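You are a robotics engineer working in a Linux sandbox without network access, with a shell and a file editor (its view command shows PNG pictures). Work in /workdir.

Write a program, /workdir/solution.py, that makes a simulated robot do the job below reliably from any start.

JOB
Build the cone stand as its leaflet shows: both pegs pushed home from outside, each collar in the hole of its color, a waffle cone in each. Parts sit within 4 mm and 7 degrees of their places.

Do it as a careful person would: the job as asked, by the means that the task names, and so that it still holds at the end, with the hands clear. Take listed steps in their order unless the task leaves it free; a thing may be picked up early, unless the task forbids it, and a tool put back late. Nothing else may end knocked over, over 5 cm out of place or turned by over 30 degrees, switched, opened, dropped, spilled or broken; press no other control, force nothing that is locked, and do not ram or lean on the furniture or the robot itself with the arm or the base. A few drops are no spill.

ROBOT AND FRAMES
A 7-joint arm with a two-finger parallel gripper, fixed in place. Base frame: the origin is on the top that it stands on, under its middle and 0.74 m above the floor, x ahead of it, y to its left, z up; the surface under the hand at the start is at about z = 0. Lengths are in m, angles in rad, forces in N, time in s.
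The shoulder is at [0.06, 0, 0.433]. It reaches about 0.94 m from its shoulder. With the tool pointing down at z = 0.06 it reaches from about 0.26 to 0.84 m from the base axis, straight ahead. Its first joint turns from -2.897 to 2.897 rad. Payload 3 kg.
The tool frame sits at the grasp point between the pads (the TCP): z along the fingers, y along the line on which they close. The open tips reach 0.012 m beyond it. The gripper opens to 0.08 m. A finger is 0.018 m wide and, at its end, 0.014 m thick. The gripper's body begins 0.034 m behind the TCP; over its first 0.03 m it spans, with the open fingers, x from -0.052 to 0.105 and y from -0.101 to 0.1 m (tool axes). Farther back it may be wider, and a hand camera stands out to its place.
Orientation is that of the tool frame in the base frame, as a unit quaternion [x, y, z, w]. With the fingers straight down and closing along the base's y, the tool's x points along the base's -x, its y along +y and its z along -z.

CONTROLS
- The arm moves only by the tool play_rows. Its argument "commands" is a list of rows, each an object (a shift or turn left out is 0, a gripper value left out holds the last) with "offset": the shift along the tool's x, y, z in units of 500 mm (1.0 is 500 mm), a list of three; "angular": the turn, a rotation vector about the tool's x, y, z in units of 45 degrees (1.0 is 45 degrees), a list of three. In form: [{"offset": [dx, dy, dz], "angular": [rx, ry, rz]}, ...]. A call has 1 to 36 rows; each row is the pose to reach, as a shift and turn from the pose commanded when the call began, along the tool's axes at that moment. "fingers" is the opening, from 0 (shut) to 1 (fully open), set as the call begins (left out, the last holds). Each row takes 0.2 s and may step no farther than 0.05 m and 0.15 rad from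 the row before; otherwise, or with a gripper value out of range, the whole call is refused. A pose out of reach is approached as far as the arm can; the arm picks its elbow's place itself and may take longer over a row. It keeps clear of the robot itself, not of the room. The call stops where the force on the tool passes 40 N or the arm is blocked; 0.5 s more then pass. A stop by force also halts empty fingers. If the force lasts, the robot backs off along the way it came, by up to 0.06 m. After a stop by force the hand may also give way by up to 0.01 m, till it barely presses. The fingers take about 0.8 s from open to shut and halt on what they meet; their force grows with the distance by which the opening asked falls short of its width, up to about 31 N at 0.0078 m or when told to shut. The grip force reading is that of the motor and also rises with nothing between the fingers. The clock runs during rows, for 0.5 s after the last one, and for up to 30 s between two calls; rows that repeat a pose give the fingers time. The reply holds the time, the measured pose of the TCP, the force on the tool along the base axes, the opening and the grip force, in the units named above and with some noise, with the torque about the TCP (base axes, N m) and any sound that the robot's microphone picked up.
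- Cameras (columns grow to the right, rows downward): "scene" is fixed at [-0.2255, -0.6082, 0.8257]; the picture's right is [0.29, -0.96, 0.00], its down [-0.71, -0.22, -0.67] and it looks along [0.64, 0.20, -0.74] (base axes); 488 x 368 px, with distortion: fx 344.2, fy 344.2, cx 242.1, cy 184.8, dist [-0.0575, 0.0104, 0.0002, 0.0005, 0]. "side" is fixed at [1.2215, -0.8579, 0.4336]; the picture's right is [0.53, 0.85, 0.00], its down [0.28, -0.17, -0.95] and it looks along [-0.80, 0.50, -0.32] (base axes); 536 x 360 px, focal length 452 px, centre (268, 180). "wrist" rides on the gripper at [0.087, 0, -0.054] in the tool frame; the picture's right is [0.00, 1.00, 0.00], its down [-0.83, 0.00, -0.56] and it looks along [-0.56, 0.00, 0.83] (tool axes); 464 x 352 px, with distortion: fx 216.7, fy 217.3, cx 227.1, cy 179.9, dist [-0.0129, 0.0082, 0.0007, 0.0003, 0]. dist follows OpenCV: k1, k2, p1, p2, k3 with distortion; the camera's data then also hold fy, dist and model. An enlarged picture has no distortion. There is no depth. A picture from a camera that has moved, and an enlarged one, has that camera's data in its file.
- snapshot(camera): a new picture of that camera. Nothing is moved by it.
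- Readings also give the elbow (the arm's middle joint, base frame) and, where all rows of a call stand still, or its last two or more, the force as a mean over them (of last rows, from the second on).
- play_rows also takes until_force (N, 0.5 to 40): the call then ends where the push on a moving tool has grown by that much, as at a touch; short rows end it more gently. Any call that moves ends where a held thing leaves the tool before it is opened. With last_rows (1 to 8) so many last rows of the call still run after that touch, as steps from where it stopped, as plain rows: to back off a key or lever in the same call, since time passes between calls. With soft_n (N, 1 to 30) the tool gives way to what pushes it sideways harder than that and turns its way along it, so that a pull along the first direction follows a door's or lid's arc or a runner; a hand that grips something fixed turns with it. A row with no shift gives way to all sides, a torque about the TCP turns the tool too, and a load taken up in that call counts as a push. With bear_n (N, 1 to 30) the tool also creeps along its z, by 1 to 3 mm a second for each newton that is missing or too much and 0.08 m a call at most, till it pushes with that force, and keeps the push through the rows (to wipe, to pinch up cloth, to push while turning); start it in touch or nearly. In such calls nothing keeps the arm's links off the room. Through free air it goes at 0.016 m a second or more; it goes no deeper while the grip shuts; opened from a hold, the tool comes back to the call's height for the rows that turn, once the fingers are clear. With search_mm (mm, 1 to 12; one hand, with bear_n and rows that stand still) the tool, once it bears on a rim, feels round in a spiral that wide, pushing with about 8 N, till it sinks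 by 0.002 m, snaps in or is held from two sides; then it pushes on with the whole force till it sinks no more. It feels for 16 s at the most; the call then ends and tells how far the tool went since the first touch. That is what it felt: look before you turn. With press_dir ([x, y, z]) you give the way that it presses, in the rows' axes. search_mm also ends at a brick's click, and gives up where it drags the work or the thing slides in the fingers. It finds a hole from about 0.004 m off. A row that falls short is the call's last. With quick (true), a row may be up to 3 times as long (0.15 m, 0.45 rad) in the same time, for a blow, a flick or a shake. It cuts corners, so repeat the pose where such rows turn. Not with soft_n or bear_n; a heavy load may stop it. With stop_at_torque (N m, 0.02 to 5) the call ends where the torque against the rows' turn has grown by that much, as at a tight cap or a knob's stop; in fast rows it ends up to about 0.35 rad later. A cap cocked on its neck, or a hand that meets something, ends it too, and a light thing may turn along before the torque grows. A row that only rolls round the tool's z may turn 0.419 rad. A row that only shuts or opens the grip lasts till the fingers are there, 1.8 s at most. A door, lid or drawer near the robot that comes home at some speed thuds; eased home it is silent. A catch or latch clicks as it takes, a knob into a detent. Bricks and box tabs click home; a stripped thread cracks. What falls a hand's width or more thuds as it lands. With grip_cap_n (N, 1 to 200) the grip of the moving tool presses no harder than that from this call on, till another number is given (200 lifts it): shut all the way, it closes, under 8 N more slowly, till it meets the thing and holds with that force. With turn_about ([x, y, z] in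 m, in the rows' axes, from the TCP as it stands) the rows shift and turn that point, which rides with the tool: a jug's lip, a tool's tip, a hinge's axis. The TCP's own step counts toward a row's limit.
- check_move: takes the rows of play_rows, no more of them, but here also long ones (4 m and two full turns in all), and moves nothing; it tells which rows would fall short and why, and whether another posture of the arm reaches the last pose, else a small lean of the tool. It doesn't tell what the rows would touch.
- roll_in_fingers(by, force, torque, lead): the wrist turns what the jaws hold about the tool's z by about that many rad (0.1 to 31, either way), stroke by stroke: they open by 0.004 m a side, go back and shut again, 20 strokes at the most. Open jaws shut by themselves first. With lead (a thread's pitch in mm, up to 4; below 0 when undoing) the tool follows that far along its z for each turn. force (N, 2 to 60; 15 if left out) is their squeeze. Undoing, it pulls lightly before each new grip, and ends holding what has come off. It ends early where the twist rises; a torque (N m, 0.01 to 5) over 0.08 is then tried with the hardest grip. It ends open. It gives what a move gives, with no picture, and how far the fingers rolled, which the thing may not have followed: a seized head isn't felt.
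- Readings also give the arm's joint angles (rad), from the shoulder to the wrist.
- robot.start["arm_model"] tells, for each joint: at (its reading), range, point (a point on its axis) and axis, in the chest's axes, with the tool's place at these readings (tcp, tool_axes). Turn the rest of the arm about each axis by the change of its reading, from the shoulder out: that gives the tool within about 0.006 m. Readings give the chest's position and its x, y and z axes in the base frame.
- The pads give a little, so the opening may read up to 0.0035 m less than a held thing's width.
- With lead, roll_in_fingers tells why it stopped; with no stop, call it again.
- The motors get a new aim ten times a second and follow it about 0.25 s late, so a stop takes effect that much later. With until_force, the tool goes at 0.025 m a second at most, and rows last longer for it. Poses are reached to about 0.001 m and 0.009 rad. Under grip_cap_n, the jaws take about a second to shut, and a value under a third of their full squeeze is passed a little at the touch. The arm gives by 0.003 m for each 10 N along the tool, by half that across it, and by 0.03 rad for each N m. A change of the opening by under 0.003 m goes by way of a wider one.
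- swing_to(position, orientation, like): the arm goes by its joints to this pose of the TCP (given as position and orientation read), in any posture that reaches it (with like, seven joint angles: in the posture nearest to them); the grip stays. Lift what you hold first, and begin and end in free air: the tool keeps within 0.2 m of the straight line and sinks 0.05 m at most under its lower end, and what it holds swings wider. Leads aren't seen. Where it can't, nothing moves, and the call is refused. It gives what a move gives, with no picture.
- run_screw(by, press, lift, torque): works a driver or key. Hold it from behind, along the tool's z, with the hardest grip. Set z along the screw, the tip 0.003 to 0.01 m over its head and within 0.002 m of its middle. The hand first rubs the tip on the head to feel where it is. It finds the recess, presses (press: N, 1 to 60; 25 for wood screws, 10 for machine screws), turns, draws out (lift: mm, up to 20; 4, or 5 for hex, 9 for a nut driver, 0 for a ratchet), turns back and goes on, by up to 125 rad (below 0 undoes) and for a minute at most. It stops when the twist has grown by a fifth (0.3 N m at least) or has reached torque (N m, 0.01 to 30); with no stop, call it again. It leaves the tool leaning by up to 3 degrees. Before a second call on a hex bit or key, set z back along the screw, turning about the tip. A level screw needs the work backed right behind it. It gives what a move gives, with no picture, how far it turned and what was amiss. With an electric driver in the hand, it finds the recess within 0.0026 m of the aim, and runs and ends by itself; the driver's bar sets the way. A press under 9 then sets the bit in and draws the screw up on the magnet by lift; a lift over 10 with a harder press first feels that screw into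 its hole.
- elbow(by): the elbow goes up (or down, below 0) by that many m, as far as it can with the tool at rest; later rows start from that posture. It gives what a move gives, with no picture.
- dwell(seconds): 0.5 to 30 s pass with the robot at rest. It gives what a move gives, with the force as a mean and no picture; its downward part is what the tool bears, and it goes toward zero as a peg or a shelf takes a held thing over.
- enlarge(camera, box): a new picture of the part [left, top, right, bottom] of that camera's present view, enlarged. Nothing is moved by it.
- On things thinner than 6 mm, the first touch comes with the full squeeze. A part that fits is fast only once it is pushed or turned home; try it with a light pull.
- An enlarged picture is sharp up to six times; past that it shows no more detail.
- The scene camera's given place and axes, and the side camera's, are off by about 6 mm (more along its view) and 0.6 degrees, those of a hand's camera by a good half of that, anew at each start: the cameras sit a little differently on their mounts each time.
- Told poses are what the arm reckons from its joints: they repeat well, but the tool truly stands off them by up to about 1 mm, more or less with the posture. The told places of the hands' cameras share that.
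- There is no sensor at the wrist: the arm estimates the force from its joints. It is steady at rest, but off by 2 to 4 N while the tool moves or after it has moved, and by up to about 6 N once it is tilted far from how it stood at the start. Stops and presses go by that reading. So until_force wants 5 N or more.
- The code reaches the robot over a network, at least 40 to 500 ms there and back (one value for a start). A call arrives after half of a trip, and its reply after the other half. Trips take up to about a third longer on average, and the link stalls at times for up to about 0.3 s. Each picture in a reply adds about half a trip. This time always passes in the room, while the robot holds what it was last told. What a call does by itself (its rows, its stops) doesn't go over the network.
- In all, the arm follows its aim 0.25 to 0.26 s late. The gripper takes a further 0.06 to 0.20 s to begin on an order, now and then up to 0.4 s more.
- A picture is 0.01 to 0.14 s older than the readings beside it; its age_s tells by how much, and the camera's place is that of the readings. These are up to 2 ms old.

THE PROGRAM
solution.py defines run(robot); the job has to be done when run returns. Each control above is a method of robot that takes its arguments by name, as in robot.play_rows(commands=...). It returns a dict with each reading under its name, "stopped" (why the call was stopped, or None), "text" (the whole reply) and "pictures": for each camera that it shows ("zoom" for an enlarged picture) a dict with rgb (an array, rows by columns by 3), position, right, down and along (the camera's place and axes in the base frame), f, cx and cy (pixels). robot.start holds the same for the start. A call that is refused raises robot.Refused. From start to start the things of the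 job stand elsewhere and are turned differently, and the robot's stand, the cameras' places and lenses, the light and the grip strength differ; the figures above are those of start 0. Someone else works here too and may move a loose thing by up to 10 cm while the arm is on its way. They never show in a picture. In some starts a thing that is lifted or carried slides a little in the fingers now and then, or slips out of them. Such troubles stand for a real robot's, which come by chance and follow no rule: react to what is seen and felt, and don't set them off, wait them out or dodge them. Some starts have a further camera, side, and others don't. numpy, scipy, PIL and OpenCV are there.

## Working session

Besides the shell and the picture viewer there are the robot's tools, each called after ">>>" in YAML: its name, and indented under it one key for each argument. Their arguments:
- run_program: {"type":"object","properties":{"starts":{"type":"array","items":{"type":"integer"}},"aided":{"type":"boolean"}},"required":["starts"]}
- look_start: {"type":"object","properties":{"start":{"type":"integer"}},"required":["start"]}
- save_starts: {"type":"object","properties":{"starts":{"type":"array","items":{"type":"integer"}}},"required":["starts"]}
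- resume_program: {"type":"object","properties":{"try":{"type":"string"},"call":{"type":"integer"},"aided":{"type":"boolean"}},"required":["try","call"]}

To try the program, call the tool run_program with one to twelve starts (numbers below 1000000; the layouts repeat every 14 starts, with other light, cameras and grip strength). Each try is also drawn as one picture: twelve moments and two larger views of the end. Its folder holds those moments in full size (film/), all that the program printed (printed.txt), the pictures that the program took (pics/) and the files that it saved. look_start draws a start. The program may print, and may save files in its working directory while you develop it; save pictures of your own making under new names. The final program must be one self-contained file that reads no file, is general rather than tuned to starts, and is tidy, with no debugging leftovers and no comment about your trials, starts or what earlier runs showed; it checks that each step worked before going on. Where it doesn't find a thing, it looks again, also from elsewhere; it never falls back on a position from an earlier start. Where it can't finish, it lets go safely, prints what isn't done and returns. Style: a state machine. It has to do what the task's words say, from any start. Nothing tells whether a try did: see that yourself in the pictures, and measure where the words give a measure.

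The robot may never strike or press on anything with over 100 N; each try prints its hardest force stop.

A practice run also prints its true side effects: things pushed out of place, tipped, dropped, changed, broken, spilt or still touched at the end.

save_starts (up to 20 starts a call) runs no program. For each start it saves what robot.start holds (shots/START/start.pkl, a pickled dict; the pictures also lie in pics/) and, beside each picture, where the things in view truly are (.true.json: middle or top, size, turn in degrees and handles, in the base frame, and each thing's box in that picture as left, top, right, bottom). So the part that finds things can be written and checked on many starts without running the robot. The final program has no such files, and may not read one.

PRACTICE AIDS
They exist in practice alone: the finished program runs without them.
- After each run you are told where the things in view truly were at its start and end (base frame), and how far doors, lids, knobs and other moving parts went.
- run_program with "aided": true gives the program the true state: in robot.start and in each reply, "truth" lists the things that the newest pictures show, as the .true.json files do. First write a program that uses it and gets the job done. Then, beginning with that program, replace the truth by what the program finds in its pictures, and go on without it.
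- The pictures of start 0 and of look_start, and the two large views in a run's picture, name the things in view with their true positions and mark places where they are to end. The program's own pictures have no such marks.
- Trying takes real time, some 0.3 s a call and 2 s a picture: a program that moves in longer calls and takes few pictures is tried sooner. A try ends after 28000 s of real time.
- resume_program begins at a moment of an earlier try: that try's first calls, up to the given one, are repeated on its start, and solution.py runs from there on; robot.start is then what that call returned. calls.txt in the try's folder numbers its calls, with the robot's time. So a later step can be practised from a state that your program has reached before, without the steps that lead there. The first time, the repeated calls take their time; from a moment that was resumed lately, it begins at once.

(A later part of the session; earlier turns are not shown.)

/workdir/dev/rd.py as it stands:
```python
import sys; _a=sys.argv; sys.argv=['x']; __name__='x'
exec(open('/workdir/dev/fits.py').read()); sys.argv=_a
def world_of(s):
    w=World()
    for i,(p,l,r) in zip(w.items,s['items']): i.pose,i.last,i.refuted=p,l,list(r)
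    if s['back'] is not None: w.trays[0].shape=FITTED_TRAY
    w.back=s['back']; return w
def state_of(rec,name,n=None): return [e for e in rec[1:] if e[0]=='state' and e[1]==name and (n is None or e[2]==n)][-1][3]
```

```bash
cd /workdir && cat src/d_arm.py src/e_plan.py
```

```text
# ---------------------------------------------------------------- the arm

DOWN = spin(1, np.pi)
FULL_OPENING = 80 * MM


class Chain:
    """The arm's kinematics, for stacks of postures."""

    USUAL = np.array([0, 0.2, 0, 2.2, 0, 0.8, -0.8])
    ELBOW_UP = np.array([1, 1, 0, 1, 1, 1, 1])  # with the third joint at rest, the elbow is at its highest
    BALL = 60 * MM * unit(grid((-1, 0, 1), (-1, 0, 1), (-1, -0.4, 0)))

    def __init__(self, start):
        model = start['arm_model']
        axes = unit(np.array(model['axis']))
        across = unit(np.cross(axes, (0.3, 0.5, 0.8)))
        frames = [from_axes(at, x, np.cross(z, x), z) for at, x, z in zip(model['point'], across, axes)]
        frames.append(from_axes(model['tcp'], *model['tool_axes']))
        self.links = inverse(np.array([np.eye(4)] + frames[:-1])) @ frames
        self.links[0] = from_axes(start['chest position'], *start['chest axes']) @ self.links[0]
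        self.at = np.array(model['at'])
        self.low, self.high = np.array(model['range']).T
        self.low[[1, 3]] = -0.6, 0.5  # the arm neither leans back into the unseen room nor stretches out

    def frames(self, joints):
        """The frames of the seven joints (their z is the axis) and of the tool."""
        frames = np.empty((8, len(joints), 4, 4))
        frames[0] = self.links[0]
        for k, angle in enumerate((joints - self.at).T[..., None]):
            x, y, cosine, sine = frames[k, ..., 0].copy(), frames[k, ..., 1].copy(), np.cos(angle), np.sin(angle)
            frames[k, ..., 0], frames[k, ..., 1] = cosine * x + sine * y, cosine * y - sine * x
            frames[k + 1] = (frames[k].reshape(-1, 4) @ self.links[k + 1]).reshape(-1, 4, 4)
        return frames

    def bulk(self, frames):
        """Points on the underside of the wrist and the forearm."""
        wrist, flange = frames[4, :, :3, 3], frames[6, :, :3, 3]
        forearm, bracket, ahead = frames[4:7, :, :3, 2]
        centres = [wrist + out * bracket - back * forearm
                   for out, back in ((0, 0), (0.075, 0), (0.075, 0.09), (0.05, 0.18), (0, 0.27))]
        centres += [flange - back * ahead for back in (0.03, 0.11)]
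        return (np.stack(centres, 1)[:, :, None] + self.BALL).reshape(len(wrist), -1, 3)

    def advance(self, joints, tools, free):
        """Postures nearer to the tool poses, by the least motion of the free joints, and how far off they were."""
        frames = self.frames(joints)
        turn = np.cross(frames[7, :, :3, :3], tools[:, :3, :3], axis=1).sum(2) / 2
        error = np.c_[(tools - frames[7])[:, :3, 3], 0.3 * turn]
        axes = frames[:7, :, :3, 2] * free[:, None, None]
        slopes = np.dstack([np.cross(axes, (frames[7] - frames[:7])[..., :3, 3]), 0.3 * axes]).swapaxes(0, 1)
        change = (slopes @ np.linalg.solve(slopes.swapaxes(1, 2) @ slopes + 1e-4 * np.eye(6), error[..., None]))[..., 0]
        return joints + change / np.maximum(1, np.abs(change).max(1, keepdims=True) / 0.35), norm(error)

    def track(self, joints, tools):
        """The postures that the robot takes by itself as it runs through the poses."""
        postures = [joints[None]]
        for tool in np.repeat(tools[:, None], 2, 0):
            postures.append(self.advance(postures[-1], tool, np.ones(7))[0])
        return np.vstack(postures[2::2])

    def elbow_aside(self, joints):
        """How far the elbow is from the upright plane through the shoulder and the wrist."""
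        shoulder, elbow, wrist = self.frames(joints[None])[[1, 3, 4], 0, :3, 3]
        return abs(unit(np.cross(wrist - shoulder, UP)) @ (elbow - shoulder))

    def solve(self, tools):
        """Elbow-up postures for tool poses, and how awkward each is (infinite where there is none)."""
        joints = np.tile(self.USUAL, (len(tools), 1))
        joints[:, 0] = np.arctan2(*(tools - self.links[0])[:, 1::-1, 3].T)
        joints[:, 6] += heading(inverse(self.frames(joints)[7]) @ tools)
        unsolved = np.arange(len(tools))
        for _ in range(25):
            joints[unsolved], errors = self.advance(joints[unsolved], tools[unsolved], self.ELBOW_UP)
            unsolved = unsolved[errors > 1 * MM]
            if not len(unsolved):
                break
        centre = (self.low[6] + self.high[6]) / 2
        joints[:, 6] = (joints[:, 6] - centre + np.pi) % (2 * np.pi) + centre - np.pi
        room = np.minimum(joints - self.low, self.high - joints)
        awkward = (np.maximum(0.4 - room, 0) ** 2).sum(1) * 25 + 0.3 * joints[:, 4] ** 2 + 0.03 * (joints[:, 6] - centre) ** 2
        awkward[room.min(1) < 0.1] = awkward[unsolved] = np.inf
        return joints, awkward


class Arm:
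    """Moves the tool and takes pictures.  Poses are kept in the frame in which the camera's place is told."""

    def __init__(self, robot):
        self.robot, self.chain = robot, Chain(robot.start)
        self.drift = np.zeros(3)
        self.note(robot.start)
        self.lens = robot.start['pictures']['wrist']
        self.seat = inverse(self.tool) @ told_pose(self.lens)
        self.pairs = []

    def note(self, reply):
        self.reading = pose(reply['position'], Rotation.from_quat(reply['orientation']).as_rotvec())
        self.tool = pose(self.drift) @ self.reading
        self.joints, self.width = np.array(reply['joint angles']), reply['gripper_width']
        self.stopped = reply['stopped']

    def reconcile(self):
        """Parts the camera's seat on the hand from the small offset between readings and pictures."""
        readings, cameras = np.array(self.pairs).swapaxes(0, 1)
        rows = [np.c_[reading[:3, :3], np.eye(3)] for reading in readings] + [np.eye(6)[3:] * 0.2]
        found = np.linalg.lstsq(np.vstack(rows), np.r_[(cameras - readings)[:, :3, 3].ravel(), 0, 0, 0], rcond=None)[0]
        turn = Rotation.from_matrix((inverse(readings) @ cameras)[:, :3, :3]).mean().as_rotvec()
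        self.seat, self.drift = pose(found[:3], turn), found[3:]

    def photograph(self, points):
        """An enlarged picture of the wrist camera that takes in the points."""
        local = carry(inverse(self.tool @ self.seat), points)
        size = np.array(np.shape(self.lens['rgb'])[1::-1])
        pixels = (self.lens['cx'], self.lens['cy']) + self.lens['f'] * local[:, :2] / np.maximum(local[:, 2:], 0.01)
        low, high = np.clip([pixels.min(0), pixels.max(0)], 0, size)
        half = size * max(((high - low) / size).max(), 1 / 6) / 2
        centre = np.clip((low + high) / 2, half, size - half)
        box = np.round(np.r_[centre - half, centre + half]).astype(int).tolist()
        picture = self.robot.enlarge(camera='wrist', box=box)['pictures']['zoom']
        self.pairs.append((self.reading, told_pose(picture)))
        self.tool = told_pose(picture) @ inverse(self.seat)
        return picture

    def follow(self, tools, **options):
        """Runs through the poses; False if it is stopped or falls short."""
        for part in np.array_split(tools, np.ceil(len(tools) / 35)):
            rows = [{'offset': (step[:3, 3] / 0.5).tolist(), 'angular': (rotvec(step) / (45 * DEG)).tolist()}
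                    for step in inverse(self.tool) @ part]
            self.note(self.robot.play_rows(commands=rows + rows[-1:], **options))
            if self.stopped or np.greater(apart(self.tool, part[-1]), (10 * MM, 4 * DEG)).any():
                return False
        return True

    def sweep(self, chains, step=40 * MM, **options):
        """Runs along chains of poses in free air; False if it falls short."""
        arrived = self.follow(np.concatenate([paced(chain, step) for chain in chains]), **options)
        if self.stopped:
            raise Trouble(f'the arm was stopped ({self.stopped})')
        return arrived

    def glide(self, tool, step=25 * MM):
        if np.greater(apart(self.tool, tool), (1.5 * MM, 0.6 * DEG)).any():
            self.sweep([(self.tool, tool)], step)

    def rise_to(self, height):
        if height > self.tool[2, 3]:
            self.glide(raised(self.tool, height - self.tool[2, 3]))

    def feel(self, tool, force):
        """Goes slowly and straight toward a pose, till it meets this force; tells how far it stayed from it."""
        distance, angle = apart(self.tool, tool)
        count = int(max(distance / (4.8 * MM), angle / 0.04)) + 1
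        self.follow(between(self.tool, tool, (np.arange(count) + 1) / count), until_force=force)
        return apart(self.tool, tool)[0]

    def open(self, width):
        self.stay(4, fingers=min(float(width) / FULL_OPENING, 1.0))

    def stay(self, rows, **options):
        self.note(self.robot.play_rows(commands=[{'offset': [0, 0, 0]}] * rows, **options))

    def lift_elbow(self):
        """Brings the elbow back up where it has strayed; the tool stays."""
        if self.chain.elbow_aside(self.joints) > 35 * MM:
            (joints,), (awkward,) = self.chain.solve(self.tool[None])
            if np.isfinite(awkward) and np.abs(joints - self.joints).max() < 0.5:
                self.swing(self.tool, joints)
            else:
                self.note(self.robot.elbow(by=0.3))

    def swing(self, tool, joints):
        try:
            self.note(self.robot.swing_to(position=(tool[:3, 3] - self.drift).tolist(), like=joints.tolist(),
                                          orientation=Rotation.from_matrix(tool[:3, :3]).as_quat().tolist()))
        except self.robot.Refused as refusal:
            raise Trouble(f'the arm cannot get there ({refusal})') from None


# ---------------------------------------------------------------- planning

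SPARE = 14 * MM       # how much wider than a pinch the fingers open
SAG = 12 * MM         # how far a load may have slid in the fingers without eating into the margins
TALLEST = 0.29        # of anything on the table, the leaflet included
LOOSE_TALLEST = 0.145
LEAFLET_LEAN = 20 * DEG
PALM_POINTS = cloud(palm(), 12 * MM)
PALM_POINTS = PALM_POINTS[(PALM_POINTS[:, 2] > -0.09) | (np.abs(PALM_POINTS[:, 1]) > 0.1)]

Grasps = namedtuple('Grasps', 'poses widths costs')
Move = namedtuple('Move', 'grasp width goal rest')  # the part is let go at the goal and comes to lie at rest


@lru_cache(None)
def grasps_of(shape):
    """Tool poses in the shape's frame at which both pads meet it and the rest of the hand clears it."""
    found = []
    for at, axis, width, cost in shape.pinches:
        at, width = np.array(at) * MM, width * MM
        angle, flip, depth = grid(np.arange(72) * 5 * DEG, (0, np.pi), np.array([0, 2, 4, 6, 8.5, 12, 17]) * MM).T
        tools = pose(at, np.array([(0, 0, 90), (0, 0, 0), (90, 0, 0)])[axis] * DEG) @ spin(1, angle) @ spin(2, flip)
        tools = tools @ pose(np.outer(-depth, UP))
        near = shape.skin[norm(shape.skin[:, :3] - at) < width / 2 + 18 * MM, :3]
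        near = near[np.abs(np.abs((near - at)[:, axis]) - width / 2) < 1.5 * MM]
        x, y, z = np.moveaxis(carry(inverse(tools), near), -1, 0)
        touched = (np.abs(x) < 9 * MM) & (z > -8 * MM) & (z < 12 * MM)
        contact = np.minimum((touched & (y > 0)).sum(1), (touched & (y < 0)).sum(1))
        tools, contact = tools[contact > 0.15 * contact.max()], contact[contact > 0.15 * contact.max()]
        hand = Shape(fingers(width + 8 * MM, width + SPARE, 1) + palm(4))
        free = ~hand.tint_at(carry(inverse(tools), shape.points)).any(1)
        found.append((tools[free], np.full(free.sum(), width), cost + 2 * (1 - contact[free] / contact.max())))
    return Grasps(*map(np.concatenate, zip(*found)))


def lean_costs(goals, rests):
    return 1.0 * (apart(goals, rests)[1] > 1 * DEG)


def hump(heights):
    """Heights over the given ones that rise once and fall once, a step early and late, and not too steeply."""
    heights = np.minimum(np.maximum.accumulate(heights), np.maximum.accumulate(heights[::-1])[::-1])
    steps = np.abs(np.subtract.outer(*[np.arange(len(heights))] * 2))
    return (heights - 40 * MM * np.maximum(steps - 1, 0)).max(1)


class Relief:
    """A height map of the things on the table, with a sloping wall for the leaflet behind the trays."""

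    CELL = 2 * MM

    def __init__(self, things, back):
        self.back, self.maps = back, {}
        if back is None:
            self.corner, self.heights = np.zeros(2), np.full((1, 1), TALLEST, np.float32)
            return
        self.corner = back[:2, 3] - 0.7
        self.heights = np.zeros((700, 700), np.float32)
        x, y = np.meshgrid(*[np.arange(700) * self.CELL - 0.7] * 2, indexing='ij')
        along, behind = (x * back[0, k] + y * back[1, k] for k in (0, 1))
        self.heights[:] = np.clip((behind - 15 * MM) / np.tan(LEAFLET_LEAN), 0, TALLEST) * (np.abs(along) < 0.295)
        for thing in things:
            points = carry(thing.pose, thing.shape.skin[:, :3])
            np.maximum.at(self.heights, self.cells(points), points[:, 2].astype(np.float32))

    def cells(self, points):
        return tuple(np.clip(((points[..., k] - self.corner[k]) / self.CELL).astype(int), 0, len(self.heights) - 1)
                     for k in (0, 1))

    def under(self, points, margin=0):
        """The greatest height within a margin round each point."""
        if margin not in self.maps:
            cells = round(margin / self.CELL)
            square = cv2.dilate(self.heights, np.ones((3, 3), np.uint8), iterations=(cells + 1) // 2)
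            self.maps[margin] = cv2.dilate(square, cv2.getStructuringElement(cv2.MORPH_CROSS, (3, 3)), iterations=cells // 2)
        return self.maps[margin][self.cells(points)]

    def gap(self, points, margin=0):
        """How high each set of points stands over what is within a margin round it."""
        return (points[..., 2] - self.under(points, margin)).min(-1)

    def gaps(self, frames, points, margin=0):
        return np.concatenate([self.gap(carry(part, points), margin)
                               for part in np.array_split(frames, 1 + len(frames) // 200)])


class Planner:
    """Chooses grasps, paths and places to look from.

    load is what the hand holds (posed in the tool frame) or None, and paths keep above the ceiling.  slack
    (0 to 1) gives up margins where a thing is gripped.
    """

    def __init__(self, chain, relief, load, ceiling, slack):
        self.chain, self.relief, self.load, self.ceiling, self.slack = chain, relief, load, ceiling, slack

    def postures(self, tools):
        joints, costs = self.chain.solve(tools)
        room = self.relief.gap(self.chain.bulk(self.chain.frames(joints)), 14 * MM)
        return joints, np.where(room > 10 * MM, costs, np.inf)

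    def hand_costs(self, grasps, frames, slack):
        """For each grasp and each pose of the thing, how ill the hand stands."""
        upward = frames[:, 2, :3] @ grasps.poses[:, :3, :3]
        tilt = np.arccos(np.clip(-upward[..., 2], -1, 1))
        costs = (tilt / (35 * DEG)) ** 2 + tilt / (25 * DEG) + 30 * upward[..., 1] ** 2
        costs[(tilt > (58 + 10 * slack) * DEG) | (np.abs(upward[..., 1]) > 0.14 + 0.1 * slack)] = np.inf
        for width in np.unique(grasps.widths):
            tests = ((cloud(fingers(width, width + SPARE, -1.5 * slack), 5 * MM), 0, (1.5 - 2 * slack) * MM, np.inf),
                     (PALM_POINTS[::9], 6 * MM, (5 - 3 * slack) * MM, np.inf),
                     (PALM_POINTS, 6 * MM, (5 - 3 * slack) * MM, np.inf),
                     (PALM_POINTS[::3], 14 * MM, 12 * MM, 0.7))
            for points, margin, least, penalty in tests:
                grasp, frame = np.nonzero(np.isfinite(costs) & (grasps.widths == width)[:, None])
                tight = self.relief.gaps(frames[frame] @ grasps.poses[grasp], points, margin) < least
                costs[grasp[tight], frame[tight]] += penalty
        return costs

    def add_postures(self, costs, grasps, frames):
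        grasp, frame = np.nonzero(np.isfinite(costs))
        if len(grasp):
            costs[grasp, frame] += self.postures(frames[frame] @ grasps.poses[grasp])[1]
        return costs

    def transfers(self, shape, sources, goals, slack=0):
        """For each grasp the best source to take the thing from, and the whole cost of bringing it to each goal."""
        grasps = grasps_of(shape)
        picks = self.hand_costs(grasps, sources, slack) + grasps.costs[:, None]
        drops = np.full((len(picks), len(goals)), np.inf)
        usable = np.isfinite(picks.min(1))
        drops[usable] = self.hand_costs(Grasps(*(field[usable] for field in grasps)), goals, 0)
        picks[np.isinf(drops.min(1))] = np.inf
        picks = self.add_postures(picks, grasps, sources)
        return picks.argmin(1), self.add_postures(drops + picks.min(1)[:, None], grasps, goals)

    def best_move(self, thing, goals, rests, onward):
        """The cheapest move to one of the goals, counting onward costs; it suits the thing's frame as it lies."""
        shape, grasps, usable = thing.shape, grasps_of(thing.shape), np.isfinite(onward)
        goals, rests = goals[usable], rests[usable]
        if not usable.any():
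            return None
        twins, costs = self.transfers(shape, thing.pose @ shape.twins, goals, self.slack)
        costs += onward[usable] + lean_costs(goals, rests)
        if not np.isfinite(costs).any():
            return None
        grasp, goal = np.unravel_index(costs.argmin(), costs.shape)
        twin = shape.twins[twins[grasp]]
        return Move(twin @ grasps.poses[grasp], grasps.widths[grasp], goals[goal] @ twin.T, rests[goal] @ twin.T)

    def direct(self, thing, goal):
        goals = goal @ thing.shape.twins
        return self.best_move(thing, goals, goals, np.zeros(len(goals)))

    def detour(self, thing, goal):
        """A move to a spot from which new grasps can take the thing on to the goal, sought backward from there."""
        shape, ends = thing.shape, goal @ thing.shape.twins
        for releases, rests, costs in self.spots(shape, (middle(thing) + goal[:3, 3]) / 2):
            onward = self.transfers(shape, ends, np.concatenate(rests[:, 0]))[1]
            onward = onward.reshape(len(onward), len(rests), -1).min((0, 2)) + costs
            if move := self.best_move(thing, releases, rests, np.broadcast_to(onward[:, None, None], rests.shape[:3])):
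                return move
            ends = np.concatenate([ends, some(releases[np.isfinite(onward)], 12).reshape(-1, 4, 4)])
        return None

    def put(self, move, goals, rests, costs=0):
        """The move with the best of the goals for a thing that is already held, if any will do."""
        costs = np.repeat(costs, goals[..., 0, 0].size // np.size(costs))
        goals, rests = goals.reshape(-1, 4, 4), rests.reshape(-1, 4, 4)
        grasps = Grasps(move.grasp[None], np.array([move.width]), np.zeros(1))
        costs = costs + self.add_postures(self.hand_costs(grasps, goals, 1), grasps, goals)[0] + lean_costs(goals, rests)
        best = costs.argmin()
        return move._replace(goal=goals[best], rest=rests[best]) if np.isfinite(costs[best]) else None

    def spots(self, shape, near):
        """For each rest in turn, the poses to let the shape go in, those that it then lies in, and the spots' costs.

        The poses are ordered by spot, lean and twin.  The spots are on low and level ground, and the cheapest are
        in the open, near a point and far from the table's front edge.
        """
        along, ahead = grid(span(0.38, 0.02), span(0.1, 0.02) + 0.185).T
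        places = carry(self.relief.back, np.c_[along, -ahead, 0 * along])
        places[:, 2] = self.relief.under(places)
        costs = 3 * norm(places - near) + 9 * self.relief.under(places, 0.11) + 12 * np.maximum(ahead - 0.21, 0)
        order = np.argsort(costs)
        order = order[places[order, 2] < TRAY_TOP + 4 * MM]
        places, costs, points = pose(places[order]), costs[order], some(shape.points, 200)
        for rest, releases in zip(shape.rests, shape.releases):
            spots, chosen = [], []
            for turn in spin(2, np.arange(0, shape.headings(rest) - 1e-6, 20 * DEG)):
                ground = carry(places @ turn @ rest, points)
                level = self.relief.under(ground, 14 * MM).max(1) - self.relief.under(ground).min(1) < 2 * MM
                for _ in range(int(shape.radius / (6 * MM))):
                    if level.any():
                        chosen.append(level.argmax())
                        spots.append(places[chosen[-1]] @ turn)
                        level &= norm((places - spots[-1])[:, :2, 3]) > 0.07
            if spots:
                spots = np.array(spots)[:, None, None]
                yield *np.broadcast_arrays(spots @ releases[:, None] @ shape.twins, spots @ rest @ shape.twins), costs[chosen]

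    def outlook(self, target, distance, seat, joints, yaw, slant):
        """A tool pose from which the camera sees the target, clear of the fingers, from about this far, way and slant."""
        sight = seat @ spin(0, 11 * DEG)
        veer, lean, extra = grid(span(0.9, 0.3), slant + span(0.6, 0.15), np.arange(5) * 0.05).T
        cameras = pose(target) @ spin(2, yaw + veer) @ spin(1, -lean) @ DOWN @ spin(2, np.pi / 2)
        tools = cameras @ pose(np.outer(-distance - extra, UP)) @ inverse(sight)
        postures, costs = self.postures(tools)
        costs += 2 * veer ** 2 + 8 * (lean - slant) ** 2 + 20 * extra + 0.03 * norm(postures - joints) ** 2
        costs[self.headroom(tools, self.chain.frames(postures)) < 0] = np.inf
        if np.isinf(costs.min()):
            raise Trouble('there is no place to look from')
        return tools[costs.argmin()]

    def headroom(self, tools, frames):
        """How much lower the arm, with its load, could safely pass through each pose."""
        hand = carry(tools, np.vstack([PALM_POINTS[::2], cloud(fingers(0, FULL_OPENING), 12 * MM)]))
        if self.load:
            hand = np.hstack([hand, carry(tools @ self.load.pose, self.load.shape.points) - SAG * UP])
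        links = self.chain.bulk(frames) + (tools - frames[7])[:, None, :3, 3]
        gaps = [self.relief.gap(points, 20 * MM) for points in (hand, links)] + [hand[..., 2].min(1) - self.ceiling]
        return np.min(gaps, 0) - 20 * MM

    def route(self, tool, joints, goal, posture):
        """A straight way to above the goal, turning as the joints allow and no higher than it has to be.

        A load is turned before it sets off.  With the way goes the lowest pose over the goal that is clear all round.
        """
        change = posture - joints
        turning = int(abs(change[6]) / 0.1) if self.load else 0
        count = int(max(apart(tool, goal)[0] / (20 * MM), np.abs(change[:6 if turning else 7]).sum() / 0.1)) + 2
        shares = np.r_[np.zeros(turning), np.linspace(0, 1, count)][:, None]
        postures = joints + shares * change
        postures[:, 6] = joints[6] + change[6] * np.minimum(np.arange(len(shares)) / (turning or count - 1), 1)
        frames = self.chain.frames(postures)
        fixes = (rotvec(inverse(frames[7, 0]) @ tool), rotvec(inverse(frames[7, -1]) @ goal))
        tools = frames[7] @ pose(turn=fixes[0] + shares * (fixes[1] - fixes[0]))
        tools[:, :3, 3] = tool[:3, 3] + shares * (goal - tool)[:3, 3]
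        lowest = tools[:, 2, 3] - self.headroom(tools, frames)
        tools[:, 2, 3] = hump(np.maximum(lowest, np.r_[tool[2, 3], lowest[1:-1], goal[2, 3]]))
        taken = self.chain.track(joints, np.concatenate([paced((tool, tools[0]), 40 * MM), tools]))[-len(tools):]
        tools[:, 2, 3] = np.maximum(tools[:, 2, 3], hump(tools[:, 2, 3] - self.headroom(tools, self.chain.frames(taken))))
        return tools, raised(goal, max(lowest[-1] - goal[2, 3], 0))
```

```bash
cd /workdir && dev/seq.sh 024_start31 | tail -8; ls runs/024_start31/film | head -20; cat src/b_shapes.py
```

```text
[cone in the pink collar #361] plan 
[cone in the pink collar (interim) #361] insp pick lift carr <!! TROUBLE the arm was stopped (stopped in row 14: the held > reco sear sear sear sear sear sear sear sear sear sear sear sear sear sear choo plan insp pick lift carr alig inse rele chec choo plan 
[cone in the pink collar #491] insp pick lift carr alig inse rele chec choo 
[cone in the black collar #514] plan 
[cone in the black collar (interim) #514] insp pick lift carr alig inse rele chec choo plan 
[cone in the black collar #533] insp pick lift carr alig inse rele chec choo 
[cone in the blue collar #557] plan 
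[cone in the blue collar (interim) #557] insp pick sear sear choo plan sear sear choo plan sear sear sear sear sear sear sear sear choo plan insp pick lift carr <!! TROUBLE the arm was stopped (stopped in row 6: the held t> reco sear sear choo plan give fini 
00_0s.png
01_61s.png
02_111s.png
03_190s.png
04_293s.png
05_413s.png
06_641s.png
07_900s.png
08_1184s.png
09_1392s.png
10_1630s.png
11_1866s.png
# ---------------------------------------------------------------- models of the parts

AIR, SLATE, STEEL, GREEN, WOOD, WALNUT, BROWN, WAFFLE, PURPLE, PINK, BLACK, BLUE, TABLE = range(13)


class Prism:
    """A prism (in mm) over a rectangle of half sizes a, b with corner radius r, wider at its top by grow."""

    def __init__(self, tint, a, b, bottom, top, x=0, y=0, r=0, grow=0):
        self.tint = tint
        self.middle, self.half = np.array([x, y]) * MM, np.array([a, b]) * MM
        self.bottom, self.top, self.r = bottom * MM, top * MM, r * MM
        self.slope = grow / (top - bottom)
        self.round = a == b == r

    def holds(self, points):
        x, y = (np.abs(points[..., k] - self.middle[k]) - self.half[k] + self.r for k in (0, 1))
        z = points[..., 2]
        outside = np.hypot(np.maximum(x, 0), np.maximum(y, 0)) - self.r if self.r else np.maximum(x, y)
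        return (outside <= self.slope * (z - self.bottom)) & (z >= self.bottom) & (z <= self.top)

    def outline(self, z, step):
        """Points round the prism at this height, and their outward directions."""
        grown = self.slope * (z - self.bottom)
        r = self.r + grown if self.r else 0
        core = self.half + grown - r
        points, angles = [], []
        for side in range(4):
            first, second = (core * [(1, -1), (1, 1), (-1, 1), (-1, -1)][k % 4] for k in (side, side + 1))
            count = int(np.ceil(norm(second - first) / step - 1e-6))
            points += [first + (second - first) * (k + 0.5) / count for k in range(count)]
            angles += [side] * count
            count = int(np.ceil(r * np.pi / 2 / step))
            points += [second] * count
            angles += [side + (k + 0.5) / count for k in range(count)]
        angles = np.array(angles) * np.pi / 2
        outward = np.c_[np.cos(angles), np.sin(angles), 0 * angles]
        return np.c_[np.array(points) + self.middle, 0 * angles + z] + r * outward, outward

    def heights(self, step):
        count = int(np.ceil((self.top - self.bottom) / step))
        return self.bottom + (self.top - self.bottom) * (np.arange(count) + 0.5) / count

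    def edges(self, step):
        """Rows of a point and a direction along the prism's edges."""
        rows = []
        for z in (self.bottom, self.top):
            points, outward = self.outline(z, step)
            rows.append(np.c_[points, np.cross(UP, outward)])
        for corner in grid((-1, 1), (-1, 1)) if not self.r else ():
            z = self.heights(step)
            places = self.middle + corner * (self.half + self.slope * (z[:, None] - self.bottom))
            along = np.r_[corner * self.slope, 1]
            rows.append(np.c_[places, z, np.tile(along / norm(along), (len(z), 1))])
        return np.vstack(rows)

    def contour(self, eye, step):
        """Like edges, for the two lines at which a round prism curves out of sight."""
        off = eye[:2] - self.middle
        cosine = (self.r + self.slope * (eye[2] - self.bottom)) / (norm(off) + 1e-9)
        rows = [np.empty((0, 6))]
        for side in (-1, 1) if self.round and abs(cosine) < 0.97 else ():
            angle = np.arctan2(off[1], off[0]) + side * np.arccos(cosine)
            outward, z = np.array([np.cos(angle), np.sin(angle)]), self.heights(step)
            places = self.middle + np.outer(self.r + self.slope * (z - self.bottom), outward)
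            along = np.r_[outward * self.slope, 1]
            rows.append(np.c_[places, z, np.tile(along / norm(along), (len(z), 1))])
        return np.vstack(rows)

    def skin(self, step):
        """Rows of a point and a direction across the prism's faces."""
        rows = [np.c_[self.outline(z, step)] for z in self.heights(step)]
        for z in (self.bottom, self.top):
            half = self.half + self.slope * (z - self.bottom) - 1e-5
            places = self.middle + grid(span(half[0], step), span(half[1], step))
            points = np.c_[places, np.full(len(places), z)]
            points = points[self.holds(points)]
            rows.append(np.c_[points, np.tile(UP, (len(points), 1))])
        return np.vstack(rows)


def disc(tint, r, bottom, top, x=0, grow=0):
    return Prism(tint, r, r, bottom, top, x=x, r=r, grow=grow)


Pinch = namedtuple('Pinch', 'at axis width cost')


class Shape:
    """A solid made of prisms; later ones override earlier ones, and those of AIR cut holes.

    Its origin is the middle of its underside as it sits in the stand.  symmetry counts the turns about z
    that leave it alike.  rests are the turns (in degrees) in which it can lie, those that it is best set down
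    in first, and leans the turns off a rest from which it falls into it.  It is laid out in the usual one of
    its rests, lifted so far over the tray.  Pinches tell where, along which axis and across what width it can
    be gripped, and squeeze how hard.
    """

    def __init__(self, prisms, step=3, rounding=0, symmetry=1, rests=((0, 0, 0),), leans=(), usual=0, lift=0,
                 pinches=(), squeeze=200):
        self.prisms, self.usual, self.pinches, self.squeeze = prisms, usual, pinches, squeeze
        self.step, self.rounding, self.lift = step * MM, rounding * MM, lift * MM
        self.round = symmetry > 2
        self.twins = spin(2, np.arange(symmetry) * 2 * np.pi / symmetry)
        self.turns, self.leans = (pose(turn=np.array(turns) * DEG) for turns in (rests, ((0, 0, 0), *leans)))
        solids = [p for p in prisms if p.tint != AIR]
        halves = [p.half + max(p.slope, 0) * (p.top - p.bottom) for p in solids]
        self.low = np.min([np.r_[p.middle - h, p.bottom] for p, h in zip(solids, halves)], 0)
        self.high = np.max([np.r_[p.middle + h, p.top] for p, h in zip(solids, halves)], 0)
        self.middle = (self.low + self.high) / 2
        self.radius = norm(self.high - self.low) / 2
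        self.corners = grid(*zip(self.low, self.high))

    def tint_at(self, points):
        tints = np.zeros(points.shape[:-1], int)
        for prism in self.prisms:
            tints[prism.holds(points)] = prism.tint
        return tints

    @cached_property
    def creases(self):
        """The edges at which the surface bends or changes colour, and the way out of those that are square."""
        edges = np.vstack([p.edges(self.step) for p in self.prisms])
        edges = edges[np.sort(np.unique(np.round(edges[:, :3], 4), axis=0, return_index=True)[1])]
        first = unit(np.cross(edges[:, 3:], np.where(np.abs(edges[:, 5:]) > 0.3, [1.0, 0, 0], UP)))
        angles = (np.arange(12)[:, None, None] + 0.4) * np.pi / 6
        probes = np.cos(angles) * first + np.sin(angles) * np.cross(edges[:, 3:], first)
        tints = self.tint_at(edges[:, :3] + 0.3 * MM * probes)
        solid = (tints != AIR).sum(0)
        painted = tints.max(0) != np.where(tints == AIR, TABLE, tints).min(0)
        outward = unit((probes * (tints == AIR)[..., None]).sum(0)) * (solid == 3)[:, None]
        return np.c_[edges, outward][(solid > 0) & (solid < 12) & ((solid != 6) | painted)]

    def edges(self, eye):
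        """Rows of a point and a direction along each line that it shows to an eye in its own frame."""
        edges = np.vstack([self.creases] + [np.pad(p.contour(eye, self.step), ((0, 0), (0, 3)))
                                            for p in self.prisms if p.tint != AIR])
        points, along, outward = np.split(edges, 3, axis=1)
        aside = np.cross(unit(eye - points), along)
        end_on, aside = norm(aside) < 0.25, unit(aside)
        aside *= np.where(self.tint_at(points + 0.2 * MM * aside) == AIR, 1, -1)[:, None]
        shown = ~end_on & ~self.hides(points + 0.2 * MM * aside, eye)
        facing = (aside * outward).sum(1, keepdims=True)
        bulge = np.where(np.abs(facing) > 0.71, aside * np.sign(facing), outward)
        return np.c_[points + self.rounding * (bulge - np.sqrt(2) * outward), along][shown]

    @cached_property
    def skin(self):
        """Rows of a point on the surface and its tint."""
        rows = np.vstack([p.skin(1.4 * MM) for p in self.prisms])
        inner, outer = (self.tint_at(rows[:, :3] + side * 0.2 * MM * rows[:, 3:]) for side in (-1, 1))
        return np.c_[rows[:, :3], inner + outer][(inner == AIR) != (outer == AIR)]

    @cached_property
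    def points(self):
        """A thinner cloud of surface points."""
        points = self.skin[:, :3]
        return points[np.unique(np.round(points / (5 * MM)), axis=0, return_index=True)[1]]

    def grounded(self, turns):
        """The poses with these turns in which it touches the ground, with its middle over the origin."""
        lowest = carry(turns, self.skin[:, :3])[..., 2].min(1)
        return pose(-np.c_[carry(turns, self.middle[None])[:, 0, :2], lowest]) @ turns

    @cached_property
    def rests(self):
        return self.grounded(self.turns)

    @cached_property
    def releases(self):
        """For each rest, the poses in which it may be let go to come to lie so."""
        return [raised(self.grounded(self.leans @ turn), 2 * MM) for turn in self.turns]

    def headings(self, frame):
        """The angle about the vertical after which it looks the same again as it lies."""
        return 2 * np.pi / (len(self.twins) if abs(frame[2, 2]) > 0.9 else 1)

    def hides(self, points, eye):
        """Which of the points it keeps from an eye; all in its own frame."""
        rays = eye - points
        rays /= norm(rays)[:, None]
        with np.errstate(divide='ignore', invalid='ignore'):
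            walls = (np.array([self.low, self.high])[:, None] - points) / rays
        enter = np.maximum(np.nanmax(walls.min(0), 1), 0.8 * MM)
        leave = np.minimum(np.nanmin(walls.max(0), 1), norm(eye - points))
        hidden = enter < leave
        steps = enter[hidden] + (leave - enter)[hidden] * np.linspace(0.01, 0.99, 36)[:, None] ** 1.6
        hidden[hidden] = self.tint_at(points[hidden] + steps[..., None] * rays[hidden]).any(0)
        return hidden


Thing = namedtuple('Thing', 'shape pose')


def middle(thing):
    return carry(thing.pose, thing.shape.middle[None])[..., 0, :]


def aligned(thing, frame):
    """Of the poses in which the thing looks as it does now, the nearest to the frame."""
    if thing.shape.round:
        return thing.pose @ spin(2, heading(inverse(thing.pose) @ frame))
    twins = thing.pose @ thing.shape.twins
    return twins[apart(twins, frame)[1].argmin()]


def deviation(thing, frame):
    """How far the thing is shifted and turned from lying in the frame."""
    return norm(middle(thing) - middle(Thing(thing.shape, frame))), apart(aligned(thing, frame), frame)[1]


RECESS_X, SLOT_X = 62, 140
RINGS = {PURPLE: -93, PINK: -31, BLACK: 31, BLUE: 93}
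COLOUR_NAMES = {PURPLE: 'purple', PINK: 'pink', BLACK: 'black', BLUE: 'blue'}
BOTH = (-1, 1)

FOOT = Shape([Prism(SLATE, 165, 50, 0, 24)]
             + [Prism(AIR, 57.4, 28.4, 16, 24, x=s * RECESS_X) for s in BOTH]
             + [Prism(AIR, 4.6, 20.7, 6, 24, x=s * SLOT_X) for s in BOTH], step=4, symmetry=2)

DISH = Shape([Prism(STEEL, 56, 27, 0, 21.6, r=6.5), Prism(AIR, 53.2, 24.2, 2.3, 21.6, r=5.6)],
             rounding=1.6, symmetry=2, rests=((0, 0, 0), (0, 90, 0), (90, 0, 0), (180, 0, 0)),
             pinches=(Pinch((54.6, 0, 21), 0, 2.8, 0), Pinch((0, 25.6, 21), 1, 2.8, 1), Pinch((0, 0, 11), 1, 54, 2),
                      Pinch((0, 10, 11), 2, 22, 3), Pinch((30, 0, 11), 1, 54, 3)))

UPRIGHT = Shape([Prism(GREEN, 2, 18, 0, 2, grow=2), Prism(GREEN, 4, 20, 2, 18), Prism(GREEN, 4, 28, 18, 100),
                 Prism(GREEN, 4, 15, 100, 128), Prism(GREEN, 4, 15, 128, 130, grow=-2), Prism(AIR, 4, 4.6, 108, 117.4)],
                step=2, symmetry=2, rests=((0, 90, 0), (0, 0, 0)), usual=1, lift=0.7,
                pinches=(Pinch((0, 0, 116), 0, 8, 0), Pinch((0, 0, 116), 1, 30, 2), Pinch((0, 0, 85), 1, 56, 2)))

RACK = Shape([Prism(GREEN, 162, 29, 0, 8)]
             + [disc(tint, 26.2, 7.5, 8, x=x) for tint, x in RINGS.items()]
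             + [disc(AIR, 22.3, 0, 8, x=x) for x in RINGS.values()]
             + [Prism(AIR, 4.8, 15.8, 0, 8, x=s * SLOT_X) for s in BOTH], step=4, rounding=0.3, lift=8,
             pinches=(Pinch((0, 0, 6), 0, 19, 0), Pinch((0, 0, 6), 1, 58, 1)))

PEG = Shape([Prism(WALNUT, 8, 8, 0, 18, x=-10), Prism(WALNUT, 9.1, 4.1, 0, 8.2, x=7.1)], step=1.2, rounding=1,
            rests=((0, 0, 0), (0, -90, 0), (90, 0, 0), (-90, 0, 0), (180, 0, 0)),
            leans=((20, 0, 0), (-20, 0, 0), (0, 20, 0), (0, -20, 0)),
            pinches=(Pinch((-14, 0, 9), 1, 16, 0), Pinch((-10, 0, 9), 1, 16, 1), Pinch((-10, 0, 9), 2, 18, 1),
                     Pinch((-0.5, 0, 4), 0, 35.5, 2)))

COLLARS = {tint: Shape([disc(tint, 21.5, 0, 7.5), disc(tint, 26.4, 7.5, 18), disc(AIR, 15, 0, 18, grow=3.4)],
                       step=2, rounding=0.3, symmetry=24, rests=((0, 0, 0), (0, 90, 0), (180, 0, 0)), leans=((0, 8, 0),),
                       pinches=(Pinch((0, 0, 13), 1, 53, 0), Pinch((0, 0, 10), 1, 53, 2), Pinch((0, 22, 13), 1, 9, 2)))
           for tint in RINGS}

CONE = Shape([disc(WAFFLE, 3.4, 0, 102, grow=19.2), disc(BROWN, 22.7, 102, 120, grow=3.4),
              disc(BROWN, 3.5, 9, 102, grow=16.5), disc(AIR, 3, 10, 120, grow=19)],
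             step=2, symmetry=24, rests=((0, 79.3, 0), (0, 180, 0)), leans=((0, 14.7, 0),), usual=1, squeeze=6,
             pinches=(Pinch((0, 0, 42), 1, 25, 0), Pinch((0, 0, 106), 1, 49, 0)))

CONE_TRAY, PART_TRAY = (Shape([Prism(WOOD, half, 172, 0, 10), Prism(WOOD, half, 4, 10, 34, y=168)], step=6)
                        for half in (100, 119.5))
FITTED_TRAY = Shape(PART_TRAY.prisms + [Prism(WOOD, 35, 3.5, 10, 18, x=80, y=s * 124) for s in BOTH]
                    + [Prism(tint, a, b, 10, 27, x=x, y=105.5)
                       for x in (-85, -30) for tint, a, b in ((WOOD, 12, 29), (AIR, 4.6, 20.7))], step=6)
TRAY_TOP = 10 * MM


def fingers(narrow, wide, margin=0):
    """The room (in the tool frame) that the fingers sweep between two openings, with a margin in mm."""
    inner, outer = narrow / MM / 2, wide / MM / 2
    return [Prism(BLACK, x + margin, (outer - inner + thick) / 2 + margin, back, front,
                  y=s * ((outer + inner + thick) / 2 + set_back))
            for s in BOTH for x, thick, set_back, back, front in ((9, 14.5, 0, -8, 12), (10.5, 21, 4, -34, -8))]


def palm(margin=0):
    """The gripper's body and its camera."""
    blocks = ((21, 102, -60, -34, 0), (31, 102, -140, -60, 0), (17, 18, -81, -43, -36),
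              (19, 15, -83, -47, 91), (30, 7, -98, -68, 50))
    return [Prism(BLACK, a + margin, b + margin, back - margin, front + margin, x=x) for a, b, back, front, x in blocks]


def cloud(prisms, step):
    return np.vstack([rows[:, :3] for p in prisms for rows in (p.edges(step), p.skin(step))])
```

View /workdir/runs/024_start31/film.png

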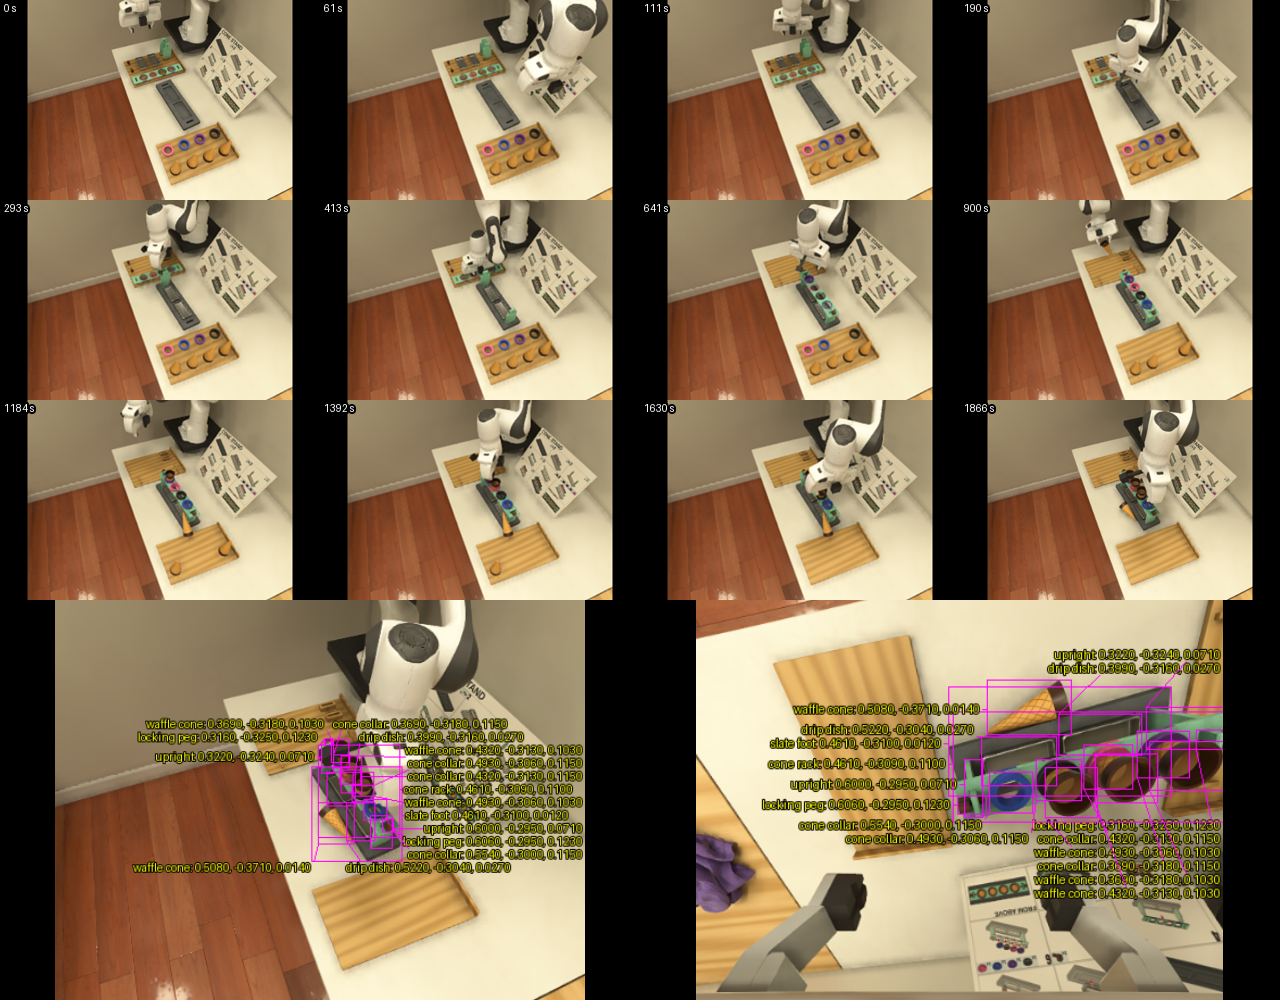

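```bash
cd /workdir && for r in runs/019_* runs/024_*; do b=$(basename $r); echo "$b: $(awk '/^== /{st=$2; s=$0; sub(/^== [a-z_]* #[0-9]* cpu[0-9]* /,"",s)} /^!!/{printf "[%s/%s] ", s, st}' $r/dev.txt)"; done; python3 dev/tl3.py 024_start31 024_start38 024_start27 024_start28 024_start30 | cut -c1-250 | head -70
```

```text
019_start12: [right dish/pick] 
019_start13: 
019_start22: [cone in the black collar (interim)/lift] [cone in the blue collar (interim)/lift] 
019_start23: 
019_start24: [cone in the black collar (interim)/align] 
019_start25: [right dish/carry] [right peg/pick] [cone in the pink collar/lift] 
024_start27: 
024_start28: 
024_start29: 
024_start30: [black collar/lift] [black collar/carry] [cone in the blue collar (interim)/lift] 
024_start31: [rack/carry] [cone in the pink collar (interim)/carry] [cone in the blue collar (interim)/carry] 
024_start38: [right dish/carry] [right dish/carry] [cone in the purple collar/carry] 
024_start31 chec5:-142,0,0,0,0,0,0 chec6:-143,0,142,0,0,0,0 chec7:-143,-1,142,-39,0,0,0 chec8:-143,-1,142,-39,-16,0,0 chec9:-143,0,142,-39,-16,126,0 chec10:-143,0,142,-39,-16,126,-16 chec11:-146,0,146,-37,-16,121,-17

024_start38 chec5:-141,1,0,0,0,0,0 chec6:-142,0,141,0,0,0,0 chec7:-142,0,141,18,0,0,0 chec8:-142,0,141,18,-12,0,0 chec10:-142,0,142,18,-12,0,-14 chec12:-142,0,142,18,-3,0,-15

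024_start27 chec5:-142,0,0,0,0,0,0 chec6:-143,0,142,0,0,0,0 chec7:-143,-1,142,3,0,0,0 chec8:-143,0,142,3,-12,0,0 chec9:-143,0,142,3,-12,-57,0 chec10:-142,0,142,3,-12,-57,-15

024_start28 chec5:-141,1,0,0,0,0,0 chec6:-143,0,141,0,0,0,0 chec7:-143,0,142,-144,0,0,0 chec8:-143,0,142,-144,-23,0,0 chec9:-143,0,142,-144,-23,13,0 chec10:-143,0,142,-144,-23,13,10

024_start30 chec5:-140,1,0,0,0,0,0 chec6:-142,0,142,0,0,0,0 chec7:-142,0,142,84,0,0,0 chec8:-142,0,142,84,-3,0,0 chec9:-142,0,142,84,-3,6,0 chec10:-142,0,142,84,-3,6,-3 chec12:-149,1,145,128,2,8,4 chec9:-149,1,145,128,2,-58,4 chec5:-141,1,145,128,2,-
```

```bash
cd /workdir && for b in 019_start25 019_start24 024_start30 024_start31 024_start38; do echo "--- $b"; grep -n -B3 -A400 "^!! TROUBLE" runs/$b/dev.txt | awk '/TROUBLE/{print prev2; print prev; print; n=0} /TRUTH/{ if(n<2) print; n++} {prev2=prev; prev=$0}' | cut -c1-130 | sed 's/^[0-9]*[-:]//' ; done
```

```text
--- 019_start25
== carry #77 cpu104 right dish
   #78 t265 30  [  -5.7 -407.3   64.8] F [-1.   0.7 -2.1] w0.0 q357 -0.0 0.3 0.0 -1.6 STOP stopped in row 14: the held thing l
!! TROUBLE the arm was stopped (stopped in row 14: the held thing left the tool; the commanded pose is now the measured one)
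     TRUTH drip dish [  34. -379.   21.] yaw 34.0 tilt 0
     TRUTH drip dish [ 478. -334.   81.] yaw -178.0 tilt 1
   #228 t758 14 until=10 [  -5.8 -482.2   24.8] F [-0.3 -1.1  1.2] w29.7 q357 -0.1 0.5 0.1 1.1  
   #229 t760 6 finge=0.00 grip_=200 [  -5.8 -482.2   24.8] F [ 0.2 -1.2  1.2] w0.0 q357 -0.1 0.5 0.1 1.1  
!! TROUBLE the fingers did not close on the part for the right peg
     TRUTH locking peg [  79. -457.   19.] yaw -6.0 tilt 0
     TRUTH locking peg [ 584. -331.  177.] yaw -178.0 tilt 0
   #422 t1258 6 until=6 [   8.3 -361.2   61.7] F [-0.8  0.   2.4] w35.1 q357 -0.4 1.3 1.0 0.1 STOP stopped in row 2: the force
   #423 t1261 4 finge=0.79 [   8.2 -361.1   62.3] F [-0.5  0.5 -2.2] w62.7 q357 -0.4 1.3 1.0 0.1  
!! TROUBLE the part for the cone in the pink collar did not come along
     TRUTH waffle cone [ 385. -336.  216.] yaw 114.0 tilt 180
     TRUTH waffle cone [ 386. -335.  192.] yaw 114.0 tilt 180
--- 019_start24
     TRUTH waffle cone [ 103. -366.  184.] yaw 20.0 tilt 108
   pic 183 #563 f216
     in hand False  d [-0. -0.  0.] [-0. -0. -0.] ERR [11.1  0.8  7.4] yaw -13.1 tilt 79.3/108
!! TROUBLE the part is not in the hand as it should be
--- 024_start30
== lift #263 cpu123 black collar
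   #264 t665 6 until=10 [ 651.8 -237.5   55.8] F [ 0.1  0.3 -1.6] w0.0 q357 -0.0 0.0 0.6 -0.2 STOP stopped in row 6: the held 
!! TROUBLE the part for the black collar did not come along
== carry #278 cpu145 black collar
   #279 t717 17  [ 618.1 -255.7  157.1] F [-0.4  0.5  0.2] w0.0 q357 -0.0 0.0 0.6 -0.8 STOP stopped in row 11: the held thing 
!! TROUBLE the arm was stopped (stopped in row 11: the held thing left the tool; the commanded pose is now the measured one)
     TRUTH cone collar [ 652. -219.   19.] yaw 3.0 tilt 0
     TRUTH cone collar [ 437. -312.  165.] yaw 8.0 tilt 1
   #531 t1367 6 until=6 [ 748.8 -467.7  108.6] F [-1.9 -0.5  0.9] w18.3 q357 0.2 0.9 0.4 -1.6 STOP stopped in row 3: the forc
   #532 t1368 4 finge=0.49 [ 748.3 -467.2  108.4] F [-1.7 -0.8  0.6] w38.6 q357 0.2 0.9 0.4 -1.6  
!! TROUBLE the part for the cone in the blue collar did not come along
     TRUTH waffle cone [ 752. -467.   70.] yaw 1.0 tilt 0
     TRUTH waffle cone [ 700. -365.   71.] yaw 66.0 tilt 86
--- 024_start31
== carry #137 cpu91 rack
   #138 t378 29  [ 216.8 -333.6   72.7] F [-1.1 -0.3  1. ] w0.0 q357 0.1 0.5 -0.1 -1.2 STOP stopped in row 8: the held thing l
!! TROUBLE the arm was stopped (stopped in row 8: the held thing left the tool; the commanded pose is now the measured one)
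     TRUTH cone rack [ 459. -311.  172.] yaw 6.0 tilt 0
     TRUTH cone rack [ 461. -310.  146.] yaw 6.0 tilt 0
== carry #370 cpu191 cone in the pink collar (interim)
   #371 t958 33  [ 654.5 -379.4  216.1] F [-0.8 -0.4  0.6] w14.5 q357 -0.5 0.8 0.4 0.3 STOP stopped in row 14: the held thing 
!! TROUBLE the arm was stopped (stopped in row 14: the held thing left the tool; the commanded pose is now the measured one)
     TRUTH waffle cone [ 621. -334.   61.] yaw -46.0 tilt 45
     TRUTH waffle cone [ 126. -317.   70.] yaw -67.0 tilt 86
== carry #648 cpu531 cone in the blue collar (interim)
   #649 t1833 23  [ 659.4 -336.3  156.8] F [ 0.6 -1.1  0.1] w33.7 q357 0.1 -0.3 1.5 -3.5 STOP stopped in row 6: the held thin
!! TROUBLE the arm was stopped (stopped in row 6: the held thing left the tool; the commanded pose is now the measured one)
     TRUTH waffle cone [ 508. -371.   14.] yaw -81.0 tilt 101
--- 024_start38
== carry #75 cpu71 right dish
   #76 t225 31  [  58.9 -399.1   66. ] F [-1.3  2.1 -0.8] w0.0 q357 0.0 -0.2 -0.0 -1.6 STOP stopped in row 19: the held thing 
!! TROUBLE the arm was stopped (stopped in row 19: the held thing left the tool; the commanded pose is now the measured one)
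     TRUTH drip dish [   8. -363.   21.] yaw 68.0 tilt 0
== carry #90 cpu102 right dish
   #91 t286 25  [ -10.7 -414.3   68.9] F [ 0.2  1.6 -1.9] w0.0 q357 0.0 -0.0 0.0 -2.0 STOP stopped in row 10: the held thing l
!! TROUBLE the arm was stopped (stopped in row 10: the held thing left the tool; the commanded pose is now the measured one)
     TRUTH drip dish [   4. -362.   21.] yaw 72.0 tilt 0
     TRUTH drip dish [ 469. -341.   81.] yaw 175.0 tilt 0
   #354 t944 23  [  47.1 -369.7  147.9] F [ 2.2  0.2 -3.1] w49.9 q357 0.1 1.0 0.9 -2.1  
   #355 t946 23  [  49.8 -367.8  153.1] F [ 3.2  0.8 -2.8] w33.1 q357 0.1 1.0 0.8 -2.8 STOP stopped in row 6: the held thing l
!! TROUBLE the arm was stopped (stopped in row 6: the held thing left the tool; the commanded pose is now the measured one)
     TRUTH waffle cone [  32. -364.   24.] yaw -55.0 tilt 101
     TRUTH waffle cone [ 320. -330.  217.] yaw -109.0 tilt 179
```

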